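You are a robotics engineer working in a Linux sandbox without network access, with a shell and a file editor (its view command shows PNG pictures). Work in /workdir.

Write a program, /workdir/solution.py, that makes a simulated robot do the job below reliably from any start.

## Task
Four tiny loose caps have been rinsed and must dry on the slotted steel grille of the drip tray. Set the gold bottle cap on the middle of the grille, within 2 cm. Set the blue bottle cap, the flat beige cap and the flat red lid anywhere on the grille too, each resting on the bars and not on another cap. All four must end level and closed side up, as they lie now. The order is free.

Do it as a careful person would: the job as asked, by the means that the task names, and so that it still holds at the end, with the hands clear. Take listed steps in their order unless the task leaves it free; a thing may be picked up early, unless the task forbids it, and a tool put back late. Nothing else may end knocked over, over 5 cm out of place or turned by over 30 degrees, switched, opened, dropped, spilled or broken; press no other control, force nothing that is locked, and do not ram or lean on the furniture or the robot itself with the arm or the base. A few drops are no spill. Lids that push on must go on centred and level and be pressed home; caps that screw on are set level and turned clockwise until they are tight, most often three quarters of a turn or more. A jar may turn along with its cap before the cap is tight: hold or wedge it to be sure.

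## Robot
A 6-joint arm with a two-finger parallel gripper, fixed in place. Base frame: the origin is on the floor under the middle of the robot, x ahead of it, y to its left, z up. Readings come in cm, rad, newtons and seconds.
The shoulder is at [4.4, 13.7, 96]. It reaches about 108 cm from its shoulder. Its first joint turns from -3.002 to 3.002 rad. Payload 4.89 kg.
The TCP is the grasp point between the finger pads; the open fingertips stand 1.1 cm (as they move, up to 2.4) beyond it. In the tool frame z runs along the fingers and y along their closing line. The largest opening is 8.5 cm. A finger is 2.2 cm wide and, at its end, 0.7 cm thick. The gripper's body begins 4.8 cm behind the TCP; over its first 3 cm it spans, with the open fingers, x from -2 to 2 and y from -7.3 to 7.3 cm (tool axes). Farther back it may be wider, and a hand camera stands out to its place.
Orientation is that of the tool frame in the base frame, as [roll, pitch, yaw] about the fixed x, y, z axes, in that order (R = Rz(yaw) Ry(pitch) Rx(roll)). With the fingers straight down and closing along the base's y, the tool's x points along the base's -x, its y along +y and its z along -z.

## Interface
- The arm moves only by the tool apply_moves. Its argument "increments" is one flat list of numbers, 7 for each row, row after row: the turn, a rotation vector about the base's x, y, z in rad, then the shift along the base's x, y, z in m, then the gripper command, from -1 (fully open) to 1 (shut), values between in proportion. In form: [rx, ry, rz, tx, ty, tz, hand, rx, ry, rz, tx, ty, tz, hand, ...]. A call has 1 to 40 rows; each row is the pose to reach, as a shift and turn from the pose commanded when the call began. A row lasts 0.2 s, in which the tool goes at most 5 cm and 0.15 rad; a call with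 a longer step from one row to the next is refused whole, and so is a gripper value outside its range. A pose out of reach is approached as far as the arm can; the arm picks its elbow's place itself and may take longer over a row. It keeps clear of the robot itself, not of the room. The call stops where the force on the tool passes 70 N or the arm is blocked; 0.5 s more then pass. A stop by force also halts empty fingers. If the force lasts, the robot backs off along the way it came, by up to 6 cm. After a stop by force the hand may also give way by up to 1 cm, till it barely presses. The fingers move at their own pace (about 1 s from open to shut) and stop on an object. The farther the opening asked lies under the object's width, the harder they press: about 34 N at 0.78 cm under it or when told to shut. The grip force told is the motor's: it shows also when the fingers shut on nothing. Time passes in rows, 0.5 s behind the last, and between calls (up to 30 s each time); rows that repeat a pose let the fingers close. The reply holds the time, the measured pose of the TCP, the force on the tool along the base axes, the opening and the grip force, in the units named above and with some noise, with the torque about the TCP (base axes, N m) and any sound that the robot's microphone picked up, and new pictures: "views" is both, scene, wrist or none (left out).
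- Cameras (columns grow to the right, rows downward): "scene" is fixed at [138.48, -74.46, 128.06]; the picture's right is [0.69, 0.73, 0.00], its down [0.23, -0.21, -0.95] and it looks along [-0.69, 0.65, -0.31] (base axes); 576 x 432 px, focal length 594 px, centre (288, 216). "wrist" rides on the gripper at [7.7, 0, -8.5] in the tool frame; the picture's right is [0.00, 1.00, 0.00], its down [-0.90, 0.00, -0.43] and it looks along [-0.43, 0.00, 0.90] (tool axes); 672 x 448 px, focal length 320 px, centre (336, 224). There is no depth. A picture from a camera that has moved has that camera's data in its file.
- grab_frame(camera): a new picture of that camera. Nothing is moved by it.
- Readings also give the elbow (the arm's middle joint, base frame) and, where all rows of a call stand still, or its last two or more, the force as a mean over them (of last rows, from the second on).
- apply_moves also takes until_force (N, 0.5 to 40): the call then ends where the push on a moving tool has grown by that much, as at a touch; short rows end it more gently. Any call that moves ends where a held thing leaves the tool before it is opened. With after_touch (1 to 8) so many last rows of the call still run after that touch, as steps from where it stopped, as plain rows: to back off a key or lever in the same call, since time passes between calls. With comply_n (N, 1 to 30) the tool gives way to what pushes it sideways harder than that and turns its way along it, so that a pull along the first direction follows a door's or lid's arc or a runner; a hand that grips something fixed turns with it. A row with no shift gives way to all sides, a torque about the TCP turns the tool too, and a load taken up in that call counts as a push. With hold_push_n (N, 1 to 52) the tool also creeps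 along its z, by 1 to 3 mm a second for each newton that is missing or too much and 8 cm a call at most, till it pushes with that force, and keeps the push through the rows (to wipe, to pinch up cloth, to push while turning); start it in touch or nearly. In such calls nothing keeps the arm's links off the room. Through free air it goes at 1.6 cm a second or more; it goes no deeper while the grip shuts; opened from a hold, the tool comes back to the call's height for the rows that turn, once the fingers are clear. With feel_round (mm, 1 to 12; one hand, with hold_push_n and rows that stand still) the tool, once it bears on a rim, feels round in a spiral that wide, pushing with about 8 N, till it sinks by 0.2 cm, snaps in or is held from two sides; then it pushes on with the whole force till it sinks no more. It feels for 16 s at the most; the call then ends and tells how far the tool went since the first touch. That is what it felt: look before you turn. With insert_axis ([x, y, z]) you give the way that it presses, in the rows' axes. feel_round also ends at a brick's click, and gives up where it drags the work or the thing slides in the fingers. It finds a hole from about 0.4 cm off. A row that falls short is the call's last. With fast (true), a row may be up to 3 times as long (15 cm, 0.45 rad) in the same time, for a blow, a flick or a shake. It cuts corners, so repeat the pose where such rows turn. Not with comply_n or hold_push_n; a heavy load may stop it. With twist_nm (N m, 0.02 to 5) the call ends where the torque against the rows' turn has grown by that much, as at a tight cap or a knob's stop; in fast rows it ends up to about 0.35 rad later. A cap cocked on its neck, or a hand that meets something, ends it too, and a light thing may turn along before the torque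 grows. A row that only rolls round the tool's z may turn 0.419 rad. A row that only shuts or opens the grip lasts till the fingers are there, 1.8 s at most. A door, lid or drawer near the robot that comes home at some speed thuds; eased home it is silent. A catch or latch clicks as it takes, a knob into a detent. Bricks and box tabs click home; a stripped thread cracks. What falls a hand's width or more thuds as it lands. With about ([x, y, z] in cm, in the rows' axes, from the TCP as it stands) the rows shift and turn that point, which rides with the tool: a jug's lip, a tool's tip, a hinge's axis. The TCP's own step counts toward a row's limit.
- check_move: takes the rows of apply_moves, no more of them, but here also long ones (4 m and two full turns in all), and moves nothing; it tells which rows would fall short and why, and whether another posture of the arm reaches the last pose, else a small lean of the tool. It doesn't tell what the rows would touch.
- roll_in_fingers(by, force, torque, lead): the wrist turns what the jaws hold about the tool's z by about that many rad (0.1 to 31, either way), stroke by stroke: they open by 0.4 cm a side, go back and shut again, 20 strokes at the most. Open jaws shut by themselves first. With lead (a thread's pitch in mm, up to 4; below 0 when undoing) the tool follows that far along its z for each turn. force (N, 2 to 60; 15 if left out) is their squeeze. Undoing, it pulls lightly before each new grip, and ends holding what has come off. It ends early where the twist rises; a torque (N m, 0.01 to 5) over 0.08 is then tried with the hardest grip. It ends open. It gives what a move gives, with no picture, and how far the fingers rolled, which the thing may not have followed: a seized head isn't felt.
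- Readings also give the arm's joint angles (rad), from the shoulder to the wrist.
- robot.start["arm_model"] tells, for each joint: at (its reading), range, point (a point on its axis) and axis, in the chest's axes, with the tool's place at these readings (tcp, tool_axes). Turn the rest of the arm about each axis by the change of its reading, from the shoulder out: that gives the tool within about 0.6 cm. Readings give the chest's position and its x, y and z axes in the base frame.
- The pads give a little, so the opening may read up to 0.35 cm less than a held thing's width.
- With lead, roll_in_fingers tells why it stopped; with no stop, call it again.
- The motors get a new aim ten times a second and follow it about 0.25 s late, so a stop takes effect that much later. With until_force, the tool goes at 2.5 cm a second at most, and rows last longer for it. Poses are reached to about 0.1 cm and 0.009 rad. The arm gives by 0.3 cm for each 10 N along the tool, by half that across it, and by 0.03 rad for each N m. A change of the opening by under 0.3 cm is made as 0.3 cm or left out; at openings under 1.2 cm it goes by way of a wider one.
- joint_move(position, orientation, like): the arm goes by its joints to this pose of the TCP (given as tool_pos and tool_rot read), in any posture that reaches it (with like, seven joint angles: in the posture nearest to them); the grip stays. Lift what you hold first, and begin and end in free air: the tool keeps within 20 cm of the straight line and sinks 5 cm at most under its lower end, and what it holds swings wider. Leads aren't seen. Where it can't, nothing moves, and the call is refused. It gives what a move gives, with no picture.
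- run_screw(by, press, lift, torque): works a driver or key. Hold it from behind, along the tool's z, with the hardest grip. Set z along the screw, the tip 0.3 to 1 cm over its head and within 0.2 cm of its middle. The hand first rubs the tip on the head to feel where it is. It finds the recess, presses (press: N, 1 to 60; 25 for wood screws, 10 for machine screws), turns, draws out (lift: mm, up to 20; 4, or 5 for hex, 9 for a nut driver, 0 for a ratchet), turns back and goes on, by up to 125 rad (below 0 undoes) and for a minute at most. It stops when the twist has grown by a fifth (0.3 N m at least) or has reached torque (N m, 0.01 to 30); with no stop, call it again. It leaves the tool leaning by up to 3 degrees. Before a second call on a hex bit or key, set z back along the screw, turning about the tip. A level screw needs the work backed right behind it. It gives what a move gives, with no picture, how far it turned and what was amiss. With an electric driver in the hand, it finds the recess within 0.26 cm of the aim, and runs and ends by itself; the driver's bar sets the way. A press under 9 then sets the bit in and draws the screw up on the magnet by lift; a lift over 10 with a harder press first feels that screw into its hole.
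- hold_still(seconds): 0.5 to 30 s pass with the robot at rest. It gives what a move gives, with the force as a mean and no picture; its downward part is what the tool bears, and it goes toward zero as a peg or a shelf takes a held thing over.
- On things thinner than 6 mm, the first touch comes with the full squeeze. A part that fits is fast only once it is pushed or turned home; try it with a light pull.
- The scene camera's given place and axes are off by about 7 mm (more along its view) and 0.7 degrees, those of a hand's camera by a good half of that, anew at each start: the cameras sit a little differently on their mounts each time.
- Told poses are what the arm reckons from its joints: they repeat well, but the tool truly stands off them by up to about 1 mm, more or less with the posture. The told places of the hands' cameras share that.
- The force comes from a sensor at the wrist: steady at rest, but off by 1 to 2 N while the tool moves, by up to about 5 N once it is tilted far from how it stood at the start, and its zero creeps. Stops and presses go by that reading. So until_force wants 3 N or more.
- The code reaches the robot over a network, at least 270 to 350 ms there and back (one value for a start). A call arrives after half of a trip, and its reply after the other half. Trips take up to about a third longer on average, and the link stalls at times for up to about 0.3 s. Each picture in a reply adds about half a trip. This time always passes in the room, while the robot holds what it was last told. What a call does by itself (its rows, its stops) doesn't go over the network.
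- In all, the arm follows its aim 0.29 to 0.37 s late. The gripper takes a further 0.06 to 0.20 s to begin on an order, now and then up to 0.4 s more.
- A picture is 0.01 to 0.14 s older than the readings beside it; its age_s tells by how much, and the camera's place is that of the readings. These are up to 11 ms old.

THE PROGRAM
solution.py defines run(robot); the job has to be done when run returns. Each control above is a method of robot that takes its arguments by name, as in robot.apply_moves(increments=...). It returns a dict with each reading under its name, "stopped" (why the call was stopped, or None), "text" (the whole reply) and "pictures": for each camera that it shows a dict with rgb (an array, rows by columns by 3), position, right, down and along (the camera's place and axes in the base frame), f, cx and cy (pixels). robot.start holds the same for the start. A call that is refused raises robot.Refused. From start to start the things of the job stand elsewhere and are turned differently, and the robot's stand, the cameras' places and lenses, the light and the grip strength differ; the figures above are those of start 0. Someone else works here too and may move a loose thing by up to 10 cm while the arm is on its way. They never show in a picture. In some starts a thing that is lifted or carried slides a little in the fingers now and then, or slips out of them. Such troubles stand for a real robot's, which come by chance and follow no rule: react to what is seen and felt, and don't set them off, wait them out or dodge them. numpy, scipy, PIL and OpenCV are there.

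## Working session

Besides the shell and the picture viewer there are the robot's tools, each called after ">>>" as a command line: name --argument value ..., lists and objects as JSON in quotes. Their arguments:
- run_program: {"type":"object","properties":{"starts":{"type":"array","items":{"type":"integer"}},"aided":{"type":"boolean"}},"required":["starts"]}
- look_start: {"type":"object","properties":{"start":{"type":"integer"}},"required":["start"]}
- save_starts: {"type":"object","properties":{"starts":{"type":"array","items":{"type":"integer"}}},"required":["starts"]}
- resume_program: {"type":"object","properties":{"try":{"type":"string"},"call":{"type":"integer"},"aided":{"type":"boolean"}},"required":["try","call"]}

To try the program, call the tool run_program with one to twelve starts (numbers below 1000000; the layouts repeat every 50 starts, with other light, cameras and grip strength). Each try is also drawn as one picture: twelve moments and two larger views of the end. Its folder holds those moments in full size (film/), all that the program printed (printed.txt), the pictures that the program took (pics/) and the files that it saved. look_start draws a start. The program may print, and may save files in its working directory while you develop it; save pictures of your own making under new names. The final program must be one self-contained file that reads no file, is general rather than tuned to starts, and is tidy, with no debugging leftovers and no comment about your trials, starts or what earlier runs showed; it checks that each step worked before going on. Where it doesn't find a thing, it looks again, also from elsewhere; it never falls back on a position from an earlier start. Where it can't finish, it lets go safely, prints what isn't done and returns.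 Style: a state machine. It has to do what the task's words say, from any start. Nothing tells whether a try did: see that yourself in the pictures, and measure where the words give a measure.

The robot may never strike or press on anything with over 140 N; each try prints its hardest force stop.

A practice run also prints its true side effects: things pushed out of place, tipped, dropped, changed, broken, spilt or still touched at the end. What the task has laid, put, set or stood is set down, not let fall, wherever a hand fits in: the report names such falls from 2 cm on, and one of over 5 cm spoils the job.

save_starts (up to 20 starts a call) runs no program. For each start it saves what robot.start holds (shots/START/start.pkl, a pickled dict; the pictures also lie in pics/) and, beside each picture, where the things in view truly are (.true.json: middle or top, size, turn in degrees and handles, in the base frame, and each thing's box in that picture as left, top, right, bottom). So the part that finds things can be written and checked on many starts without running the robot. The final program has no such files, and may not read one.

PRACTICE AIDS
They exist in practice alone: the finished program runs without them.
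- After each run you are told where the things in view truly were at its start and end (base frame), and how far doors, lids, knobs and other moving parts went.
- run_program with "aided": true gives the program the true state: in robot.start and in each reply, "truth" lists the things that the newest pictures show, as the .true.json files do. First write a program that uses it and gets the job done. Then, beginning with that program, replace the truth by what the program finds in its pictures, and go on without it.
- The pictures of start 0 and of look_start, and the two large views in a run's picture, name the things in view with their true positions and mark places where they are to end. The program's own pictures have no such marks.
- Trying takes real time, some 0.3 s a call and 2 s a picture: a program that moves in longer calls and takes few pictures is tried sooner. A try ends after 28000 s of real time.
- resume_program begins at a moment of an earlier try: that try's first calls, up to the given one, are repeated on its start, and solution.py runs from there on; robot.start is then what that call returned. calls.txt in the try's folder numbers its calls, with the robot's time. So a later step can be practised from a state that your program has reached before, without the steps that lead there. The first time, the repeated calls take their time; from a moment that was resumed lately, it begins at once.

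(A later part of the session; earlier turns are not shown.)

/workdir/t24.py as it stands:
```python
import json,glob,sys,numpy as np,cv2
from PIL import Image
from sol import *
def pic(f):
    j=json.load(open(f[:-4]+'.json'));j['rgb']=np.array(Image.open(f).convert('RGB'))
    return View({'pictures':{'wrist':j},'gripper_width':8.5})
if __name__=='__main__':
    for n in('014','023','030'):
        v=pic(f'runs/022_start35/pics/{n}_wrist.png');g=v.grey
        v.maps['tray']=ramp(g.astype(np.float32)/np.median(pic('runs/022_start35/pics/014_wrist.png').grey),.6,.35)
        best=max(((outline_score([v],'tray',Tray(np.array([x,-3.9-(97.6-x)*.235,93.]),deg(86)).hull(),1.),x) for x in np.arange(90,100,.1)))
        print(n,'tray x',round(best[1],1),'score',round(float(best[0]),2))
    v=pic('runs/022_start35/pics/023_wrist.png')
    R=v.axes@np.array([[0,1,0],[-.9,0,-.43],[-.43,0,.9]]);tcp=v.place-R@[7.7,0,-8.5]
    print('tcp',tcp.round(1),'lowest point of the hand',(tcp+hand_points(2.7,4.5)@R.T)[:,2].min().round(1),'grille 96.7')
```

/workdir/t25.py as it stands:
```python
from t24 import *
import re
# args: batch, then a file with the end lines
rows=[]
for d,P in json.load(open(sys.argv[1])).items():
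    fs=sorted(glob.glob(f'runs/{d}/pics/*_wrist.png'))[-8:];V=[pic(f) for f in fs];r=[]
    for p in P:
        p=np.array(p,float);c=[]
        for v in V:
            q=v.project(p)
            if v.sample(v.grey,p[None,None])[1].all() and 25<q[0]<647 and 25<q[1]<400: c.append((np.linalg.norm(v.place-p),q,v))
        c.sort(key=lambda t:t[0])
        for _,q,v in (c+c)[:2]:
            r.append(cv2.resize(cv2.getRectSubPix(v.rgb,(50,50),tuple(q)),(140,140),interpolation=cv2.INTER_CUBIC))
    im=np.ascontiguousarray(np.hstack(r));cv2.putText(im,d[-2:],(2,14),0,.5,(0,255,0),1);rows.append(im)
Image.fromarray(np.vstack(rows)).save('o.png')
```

View /workdir/o.png

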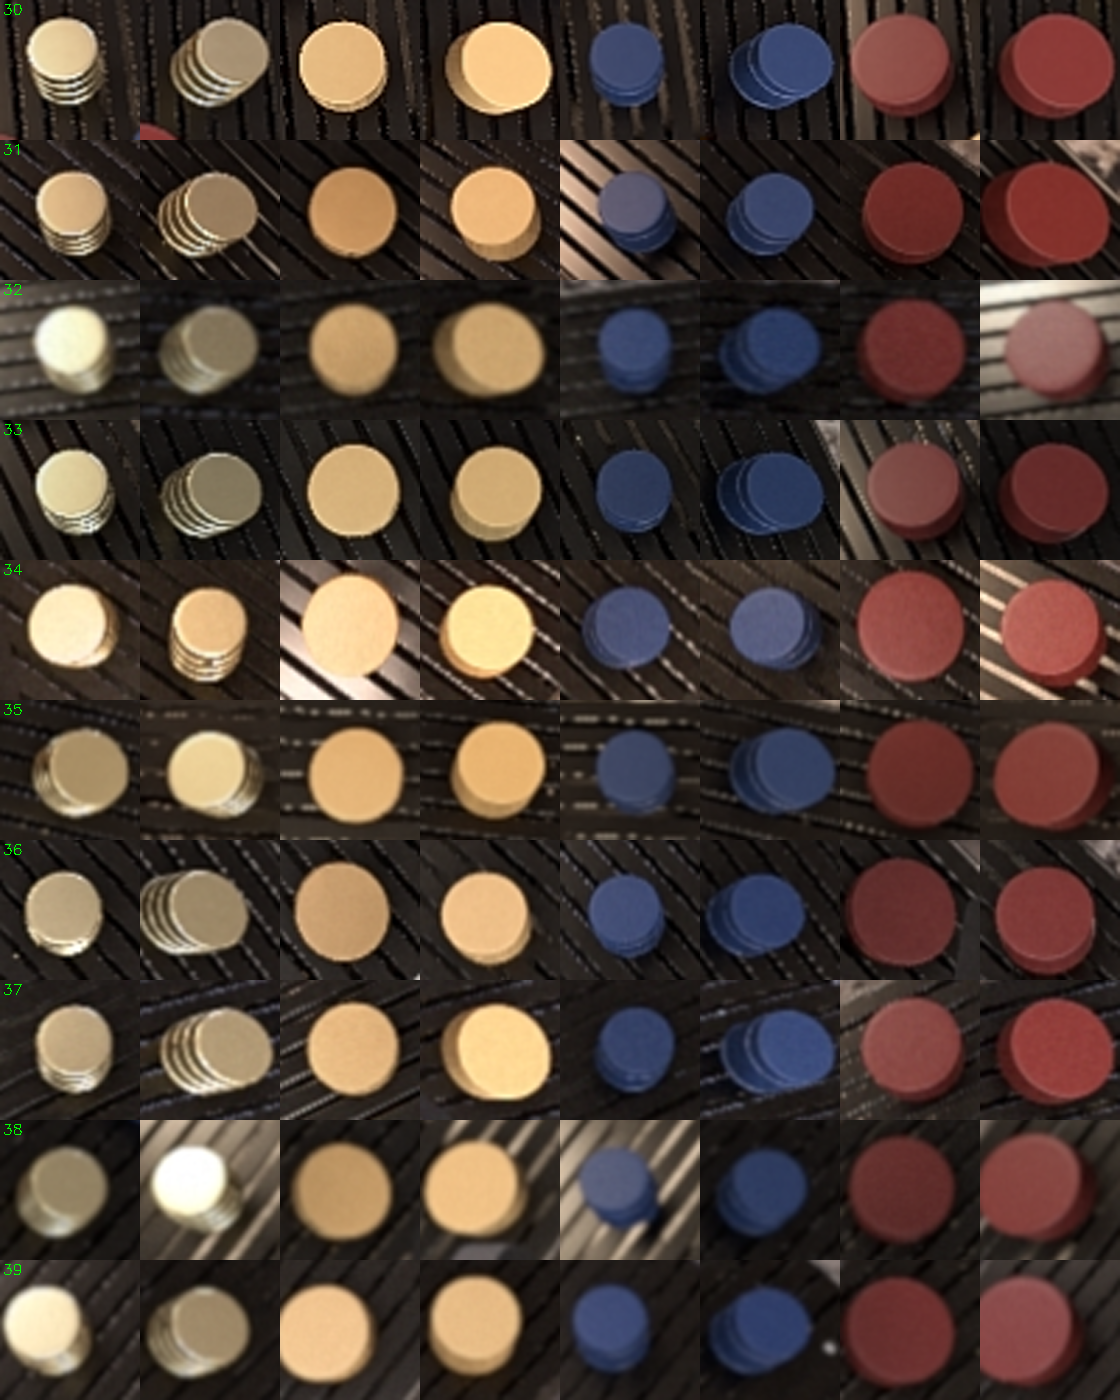

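>>> run_program --starts '[40,41,42,43,44,45,46,47,48,49]' --aided false

```text
start 40: the program ran to its end; ended at 285 s after 90 calls; force stops 0; side effects: none; picture: runs/023_start40/film.png
truly, at the start (base frame, cm): olive oil bottle cap middle [66.0, 12.0, 94.1], turned -90.0 degrees; drip tray middle [98.6, -20.4, 94.8], turned -170.0 degrees; seasoned salt jar cap middle [66.0, -27.0, 93.6], turned -90.0 degrees; white wine vinegar bottle cap middle [66.0, -14.0, 94.0], turned -90.0 degrees; curry powder jar lid middle [66.0, -1.0, 93.7], turned -90.0 degrees
truly, at the end (base frame, cm): olive oil bottle cap middle [98.8, -20.6, 97.8], turned -113.0 degrees; drip tray middle [98.6, -20.4, 94.8], turned -170.0 degrees; seasoned salt jar cap middle [87.8, -22.7, 97.3], turned -82.0 degrees; white wine vinegar bottle cap middle [94.0, -25.5, 97.7], turned -93.0 degrees; curry powder jar lid middle [92.7, -17.7, 97.4], turned -101.0 degrees; curry powder jar middle [92.2, 16.1, 98.5], turned -38.0 degrees
All four caps lie closed side up on the grille, the gold one in the middle.

start 41: the program ran to its end; ended at 284 s after 90 calls; force stops 0; side effects: none; picture: runs/023_start41/film.png
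truly, at the start (base frame, cm): olive oil bottle cap middle [61.0, 7.0, 94.1], turned -90.0 degrees; drip tray middle [83.8, -8.2, 94.8], turned 159.0 degrees; seasoned salt jar cap middle [61.0, -32.0, 93.6], turned -90.0 degrees; white wine vinegar bottle cap middle [61.0, -19.0, 94.0], turned -90.0 degrees; curry powder jar lid middle [61.0, -6.0, 93.7], turned -90.0 degrees
truly, at the end (base frame, cm): olive oil bottle cap middle [83.7, -8.4, 97.8], turned -103.0 degrees; drip tray middle [83.8, -8.2, 94.8], turned 159.0 degrees; seasoned salt jar cap middle [77.0, -5.6, 97.3], turned -68.0 degrees; white wine vinegar bottle cap middle [95.8, -8.4, 97.7], turned -76.0 degrees; curry powder jar lid middle [92.7, -16.2, 97.4], turned -108.0 degrees; seasoned salt jar middle [84.9, 12.7, 96.5], turned -122.0 degrees
truly, parts that move: grinder head turns from 0 (shut) to 360 (open) degrees: -0 at the start, -0 to -0 on the way, -0 at the end
All four caps lie closed side up on the grille, the gold one in the middle.

start 42: the program ran to its end; ended at 271 s after 90 calls; force stops 0; side effects: none; picture: runs/023_start42/film.png
truly, at the start (base frame, cm): olive oil bottle cap middle [66.0, 12.0, 94.1], turned -90.0 degrees; drip tray middle [95.9, -13.2, 94.8], turned 37.0 degrees; seasoned salt jar cap middle [66.0, -27.0, 93.6], turned -90.0 degrees; white wine vinegar bottle cap middle [66.0, -14.0, 94.0], turned -90.0 degrees; curry powder jar lid middle [66.0, -1.0, 93.7], turned -90.0 degrees; seasoned salt jar middle [83.8, 30.0, 96.5], turned 77.0 degrees
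truly, at the end (base frame, cm): olive oil bottle cap middle [95.6, -13.3, 97.8], turned -99.0 degrees; drip tray middle [95.9, -13.2, 94.8], turned 37.0 degrees; seasoned salt jar cap middle [84.8, -16.8, 97.3], turned -79.0 degrees; white wine vinegar bottle cap middle [101.6, -8.6, 97.7], turned -82.0 degrees; curry powder jar lid middle [89.7, -23.1, 97.4], turned -105.0 degrees
All four caps lie closed side up on the grille, the gold one in the middle.

start 43: the program ran to its end; ended at 267 s after 90 calls; force stops 0; side effects: none; picture: runs/023_start43/film.png
truly, at the start (base frame, cm): olive oil bottle cap middle [71.0, 12.0, 94.1], turned -90.0 degrees; drip tray middle [93.7, -2.0, 94.8], turned -6.0 degrees; seasoned salt jar cap middle [71.0, -27.0, 93.6], turned -90.0 degrees; white wine vinegar bottle cap middle [71.0, -14.0, 94.0], turned -90.0 degrees; curry powder jar lid middle [71.0, -1.0, 93.7], turned -90.0 degrees
truly, at the end (base frame, cm): olive oil bottle cap middle [93.9, -2.1, 97.8], turned -102.0 degrees; drip tray middle [93.7, -2.0, 94.8], turned -5.0 degrees; seasoned salt jar cap middle [86.3, -5.2, 97.3], turned -72.0 degrees; white wine vinegar bottle cap middle [101.3, -3.0, 97.7], turned -79.0 degrees; curry powder jar lid middle [87.0, 2.5, 97.4], turned -87.0 degrees
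truly, parts that move: grinder head turns from 0 (shut) to 360 (open) degrees: -0 at the start, -0 to -0 on the way, -0 at the end
All four caps lie closed side up on the grille, the gold one in the middle.

start 44: the program ran to its end; ended at 276 s after 90 calls; force stops 0; side effects: none; picture: runs/023_start44/film.png
truly, at the start (base frame, cm): olive oil bottle cap middle [66.0, 12.0, 94.1], turned -90.0 degrees; drip tray middle [99.1, -3.7, 94.8], turned -130.0 degrees; seasoned salt jar cap middle [66.0, -27.0, 93.6], turned -90.0 degrees; white wine vinegar bottle cap middle [66.0, -14.0, 94.0], turned -90.0 degrees; curry powder jar lid middle [66.0, -1.0, 93.7], turned -90.0 degrees
truly, at the end (base frame, cm): olive oil bottle cap middle [99.1, -3.5, 97.8], turned -103.0 degrees; drip tray middle [99.1, -3.7, 94.8], turned -130.0 degrees; seasoned salt jar cap middle [88.9, -8.9, 97.3], turned -72.0 degrees; white wine vinegar bottle cap middle [104.0, 1.9, 97.7], turned -75.0 degrees; curry powder jar lid middle [94.8, -14.4, 97.4], turned -99.0 degrees; curry powder jar middle [85.4, 19.3, 98.5], turned -109.0 degrees
truly, parts that move: grinder head turns from 0 (shut) to 360 (open) degrees: -0 at the start, -0 to -0 on the way, -0 at the end
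All four caps lie closed side up on the grille, the gold one in the middle.

start 45: the program ran to its end; ended at 278 s after 90 calls; force stops 0; side effects: none; picture: runs/023_start45/film.png
truly, at the start (base frame, cm): olive oil bottle cap middle [71.0, 12.0, 94.1], turned -90.0 degrees; drip tray middle [95.5, -0.3, 94.8], turned -94.0 degrees; seasoned salt jar cap middle [71.0, -27.0, 93.6], turned -90.0 degrees; white wine vinegar bottle cap middle [71.0, -14.0, 94.0], turned -90.0 degrees; curry powder jar lid middle [71.0, -1.0, 93.7], turned -90.0 degrees
truly, at the end (base frame, cm): olive oil bottle cap middle [95.6, -0.2, 97.8], turned -101.0 degrees; drip tray middle [95.5, -0.3, 94.8], turned -94.0 degrees; seasoned salt jar cap middle [91.0, -10.9, 97.3], turned -75.0 degrees; white wine vinegar bottle cap middle [99.0, -11.8, 97.7], turned -85.0 degrees; curry powder jar lid middle [96.4, 7.0, 97.4], turned -92.0 degrees
All four caps lie closed side up on the grille, the gold one in the middle.

start 46: the program ran to its end; ended at 280 s after 90 calls; force stops 0; side effects: none; picture: runs/023_start46/film.png
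truly, at the start (base frame, cm): olive oil bottle cap middle [66.0, 12.0, 94.1], turned -90.0 degrees; drip tray middle [88.3, -19.0, 94.8], turned -154.0 degrees; seasoned salt jar cap middle [66.0, -27.0, 93.6], turned -90.0 degrees; white wine vinegar bottle cap middle [66.0, -14.0, 94.0], turned -90.0 degrees; curry powder jar lid middle [66.0, -1.0, 93.7], turned -90.0 degrees
truly, at the end (base frame, cm): olive oil bottle cap middle [88.1, -19.1, 97.8], turned -113.0 degrees; drip tray middle [88.3, -19.0, 94.8], turned -154.0 degrees; seasoned salt jar cap middle [76.9, -20.4, 97.3], turned -82.0 degrees; white wine vinegar bottle cap middle [94.7, -15.7, 97.7], turned -86.0 degrees; curry powder jar lid middle [80.3, -27.5, 97.4], turned -110.0 degrees; seasoned salt jar middle [88.2, 10.8, 96.5], turned -137.0 degrees
All four caps lie closed side up on the grille, the gold one in the middle.

start 47: the program ran to its end; ended at 273 s after 90 calls; force stops 0; side effects: none; picture: runs/023_start47/film.png
truly, at the start (base frame, cm): olive oil bottle cap middle [71.0, 12.0, 94.1], turned -90.0 degrees; drip tray middle [90.1, 4.5, 94.8], turned 83.0 degrees; seasoned salt jar cap middle [71.0, -27.0, 93.6], turned -90.0 degrees; white wine vinegar bottle cap middle [71.0, -14.0, 94.0], turned -90.0 degrees; curry powder jar lid middle [71.0, -1.0, 93.7], turned -90.0 degrees
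truly, at the end (base frame, cm): olive oil bottle cap middle [90.4, 4.5, 97.8], turned -96.0 degrees; drip tray middle [90.1, 4.5, 94.8], turned 83.0 degrees; seasoned salt jar cap middle [85.0, -6.0, 97.3], turned -72.0 degrees; white wine vinegar bottle cap middle [93.0, -7.0, 97.7], turned -82.0 degrees; curry powder jar lid middle [91.2, 11.7, 97.4], turned -90.0 degrees
All four caps lie closed side up on the grille, the gold one in the middle.

start 48: the program ran to its end; ended at 288 s after 90 calls; force stops 0; side effects: none; picture: runs/023_start48/film.png
truly, at the start (base frame, cm): olive oil bottle cap middle [66.0, 7.0, 94.1], turned -90.0 degrees; drip tray middle [101.5, -19.3, 94.8], turned -180.0 degrees; seasoned salt jar cap middle [66.0, -32.0, 93.6], turned -90.0 degrees; white wine vinegar bottle cap middle [66.0, -19.0, 94.0], turned -90.0 degrees; curry powder jar lid middle [66.0, -6.0, 93.7], turned -90.0 degrees; seasoned salt jar middle [83.7, 9.5, 96.5], turned 165.0 degrees
truly, at the end (base frame, cm): olive oil bottle cap middle [101.6, -19.7, 97.8], turned -107.0 degrees; drip tray middle [101.5, -19.3, 94.8], turned -179.0 degrees; seasoned salt jar cap middle [90.1, -19.6, 97.3], turned -75.0 degrees; white wine vinegar bottle cap middle [96.4, -23.5, 97.7], turned -86.0 degrees; curry powder jar lid middle [95.6, -15.5, 97.4], turned -94.0 degrees; seasoned salt jar middle [83.7, 9.5, 96.5], turned 165.0 degrees
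All four caps lie closed side up on the grille, the gold one in the middle.

start 49: the program ran to its end; ended at 406 s after 130 calls; force stops 0; side effects: none; picture: runs/023_start49/film.png
truly, at the start (base frame, cm): olive oil bottle cap middle [66.0, 7.0, 94.1], turned -90.0 degrees; drip tray middle [106.6, -2.8, 94.8], turned -13.0 degrees; seasoned salt jar cap middle [66.0, -32.0, 93.6], turned -90.0 degrees; white wine vinegar bottle cap middle [66.0, -19.0, 94.0], turned -90.0 degrees; curry powder jar lid middle [66.0, -6.0, 93.7], turned -90.0 degrees
truly, at the end (base frame, cm): olive oil bottle cap middle [106.8, -3.0, 97.8], turned -96.0 degrees; drip tray middle [106.6, -2.8, 94.8], turned -13.0 degrees; seasoned salt jar cap middle [96.3, -0.4, 97.3], turned -73.0 degrees; white wine vinegar bottle cap middle [102.5, 2.2, 97.7], turned -70.0 degrees; curry powder jar lid middle [100.6, -5.6, 97.4], turned -88.0 degrees
truly, parts that move: grinder head turns from 0 (shut) to 360 (open) degrees: -0 at the start, -0 to -0 on the way, -0 at the end
Trouble in carry: a move ended early (stopped in row 7: the held thing left the tool; the commanded pose is now the measured one).
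Trouble in carry: a move ended early (stopped in row 16: the held thing left the tool; the commanded pose is now the measured one).
All four caps lie closed side up on the grille, the gold one in the middle.
```

```bash
cd /workdir; cat > ends23.json <<'E'
{"023_start40":[[98.8,-20.6,97.8],[87.8,-22.7,97.3],[94.0,-25.5,97.7],[92.7,-17.7,97.4]],
"023_start41":[[83.7,-8.4,97.8],[77.0,-5.6,97.3],[95.8,-8.4,97.7],[92.7,-16.2,97.4]],
"023_start42":[[95.6,-13.3,97.8],[84.8,-16.8,97.3],[101.6,-8.6,97.7],[89.7,-23.1,97.4]],
"023_start43":[[93.9,-2.1,97.8],[86.3,-5.2,97.3],[101.3,-3.0,97.7],[87.0,2.5,97.4]],
"023_start44":[[99.1,-3.5,97.8],[88.9,-8.9,97.3],[104.0,1.9,97.7],[94.8,-14.4,97.4]],
"023_start45":[[95.6,-0.2,97.8],[91.0,-10.9,97.3],[99.0,-11.8,97.7],[96.4,7.0,97.4]],
"023_start46":[[88.1,-19.1,97.8],[76.9,-20.4,97.3],[94.7,-15.7,97.7],[80.3,-27.5,97.4]],
"023_start47":[[90.4,4.5,97.8],[85.0,-6.0,97.3],[93.0,-7.0,97.7],[91.2,11.7,97.4]],
"023_start48":[[101.6,-19.7,97.8],[90.1,-19.6,97.3],[96.4,-23.5,97.7],[95.6,-15.5,97.4]],
"023_start49":[[106.8,-3.0,97.8],[96.3,-0.4,97.3],[102.5,2.2,97.7],[100.6,-5.6,97.4]]}
E
python t25.py ends23.json; cmp solution.py runs/023_start49/solution.py && cmp solution.py runs/022_start30/solution.py && echo same; grep -n -i "truth\|trial\|debug\|open(" solution.py; grep -n "#" solution.py | cut -c1-150
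```

```text
same
337:    trials = [Cap(name, flat.foot, axis) for axis in deg(np.arange(0, 180, 30))]
338:    rolled = fit_cap(views, max(trials, key=lambda cap: outline_score(views, COLOURS[name], cap.hull(), 1.0)))
19:# Each cap's radius and length, in the order in which they are set down.
43:# ---------------------------------------------------------------------- things
48:    foot: np.ndarray            # the point of the surface under its middle
49:    axis: float = None          # heading of its axis if it lies on its side
50:    score: float = 0.0          # how well its outline matches the pictures
103:# ---------------------------------------------------------------------- seeing
106:TALL = 25.0                     # the height assumed wherever no bare worktop is seen
169:        for rating in self.maps.values():       # blur tints the dark pixels beside a bright colour
362:        if tray.inset(cap.foot) > 0:            # the steel's glare blurs outlines
364:        else:                                   # the lids of jars have like colours, but stand higher
446:# ---------------------------------------------------------------------- the arm
447:# A pose is [x, y, z, heading, tilt] of the tool centre point.
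449:FIRST_AXIS = np.array([6.0, 0.0, 0.0])      # from the chest
452:FAST_STEP, TURN_STEP = 4.5, 0.13            # the most that the hand goes in one row
576:# ---------------------------------------------------------------------- planning
578:FINGER_GAP = 0.4                            # between the lowest fingertip corner and the surface
579:TRAVEL_GAP, TRAY_BERTH = 1.5, 4.0           # kept above things, and round the tray, on the way
581:TURN_FROM, TURN_TO = deg(-35), deg(55)      # the tilts between which a cap gets a quarter turn
582:SWINGS = deg(np.arange(8, 340, 10))         # headings, from the bearing, that the last joint allows
584:# A grip is the hand's tilt and its lead: how far its lowest corner stays short of the cap's middle.
598:    outcome: str = None         # how the cap will lie, if that is known
599:    corrections: int = 0        # of the place, on the way
768:# ---------------------------------------------------------------------- the job
770:LOOK_HEIGHT = 28.0              # above the shoulder
771:# Lookouts as (x, y, swing from the bearing, tilt), the angles in degrees.
778:HOLLOW = 0.035                  # roughness from which a cap is taken to lie open side up
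780:MAX_SETBACKS = 9                # with one cap
790:        self.records = {}       # for each cap, where it last lay and how
811:    # ------------------------------------------------------------------ helpers
864:    # ------------------------------------------------------------------ states
```

View /workdir/o.png

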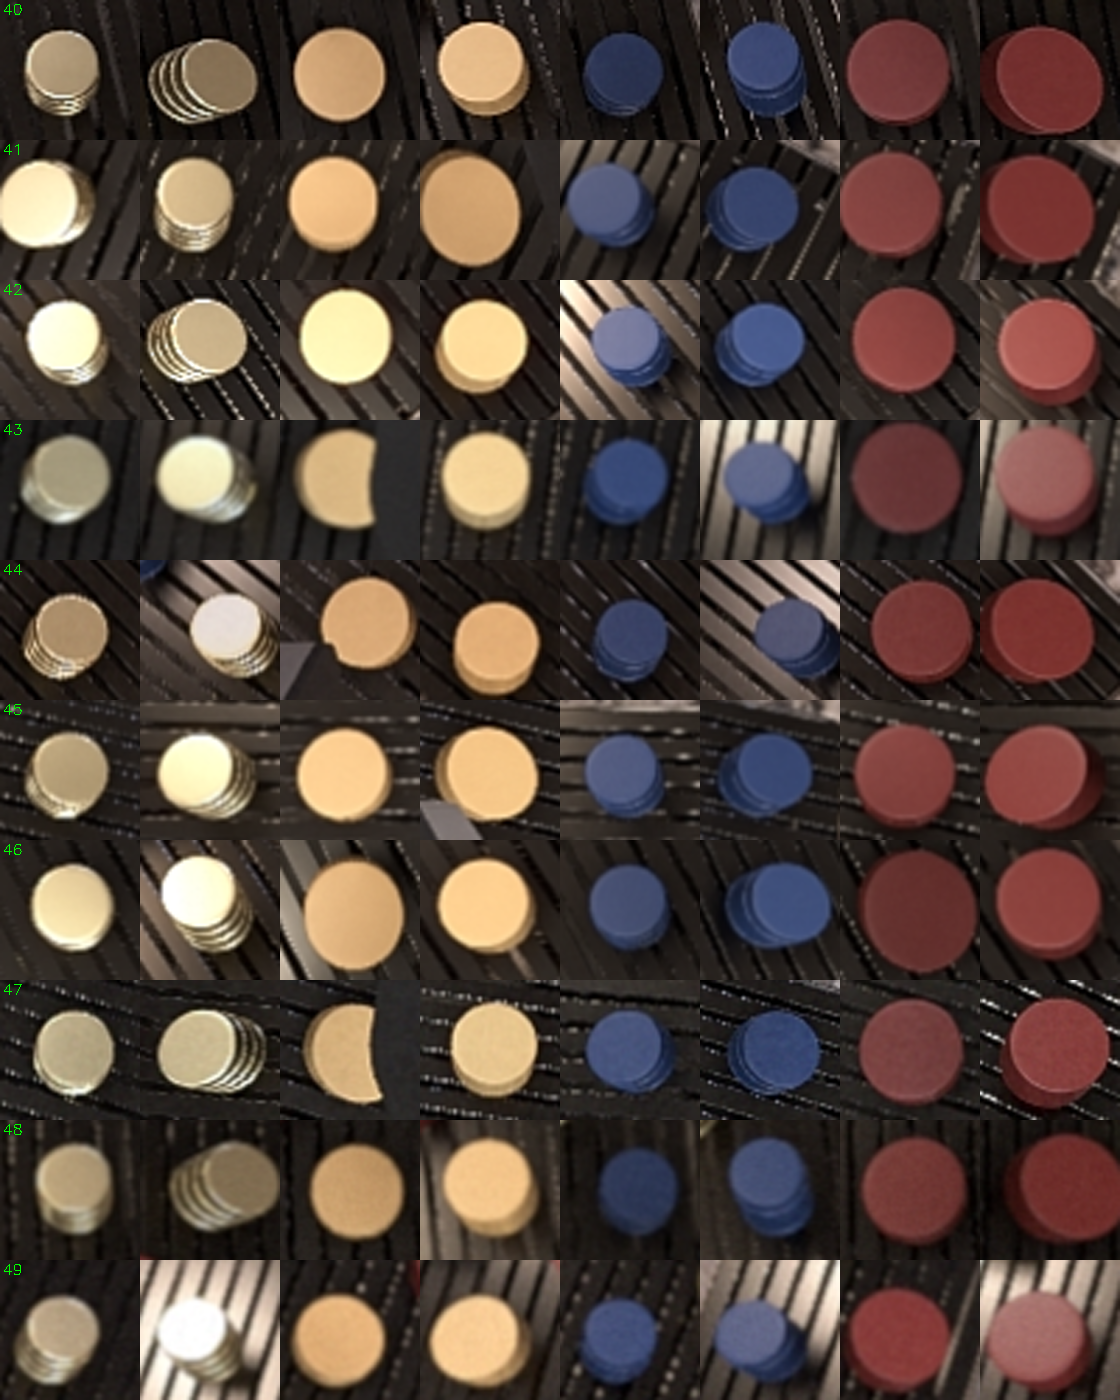

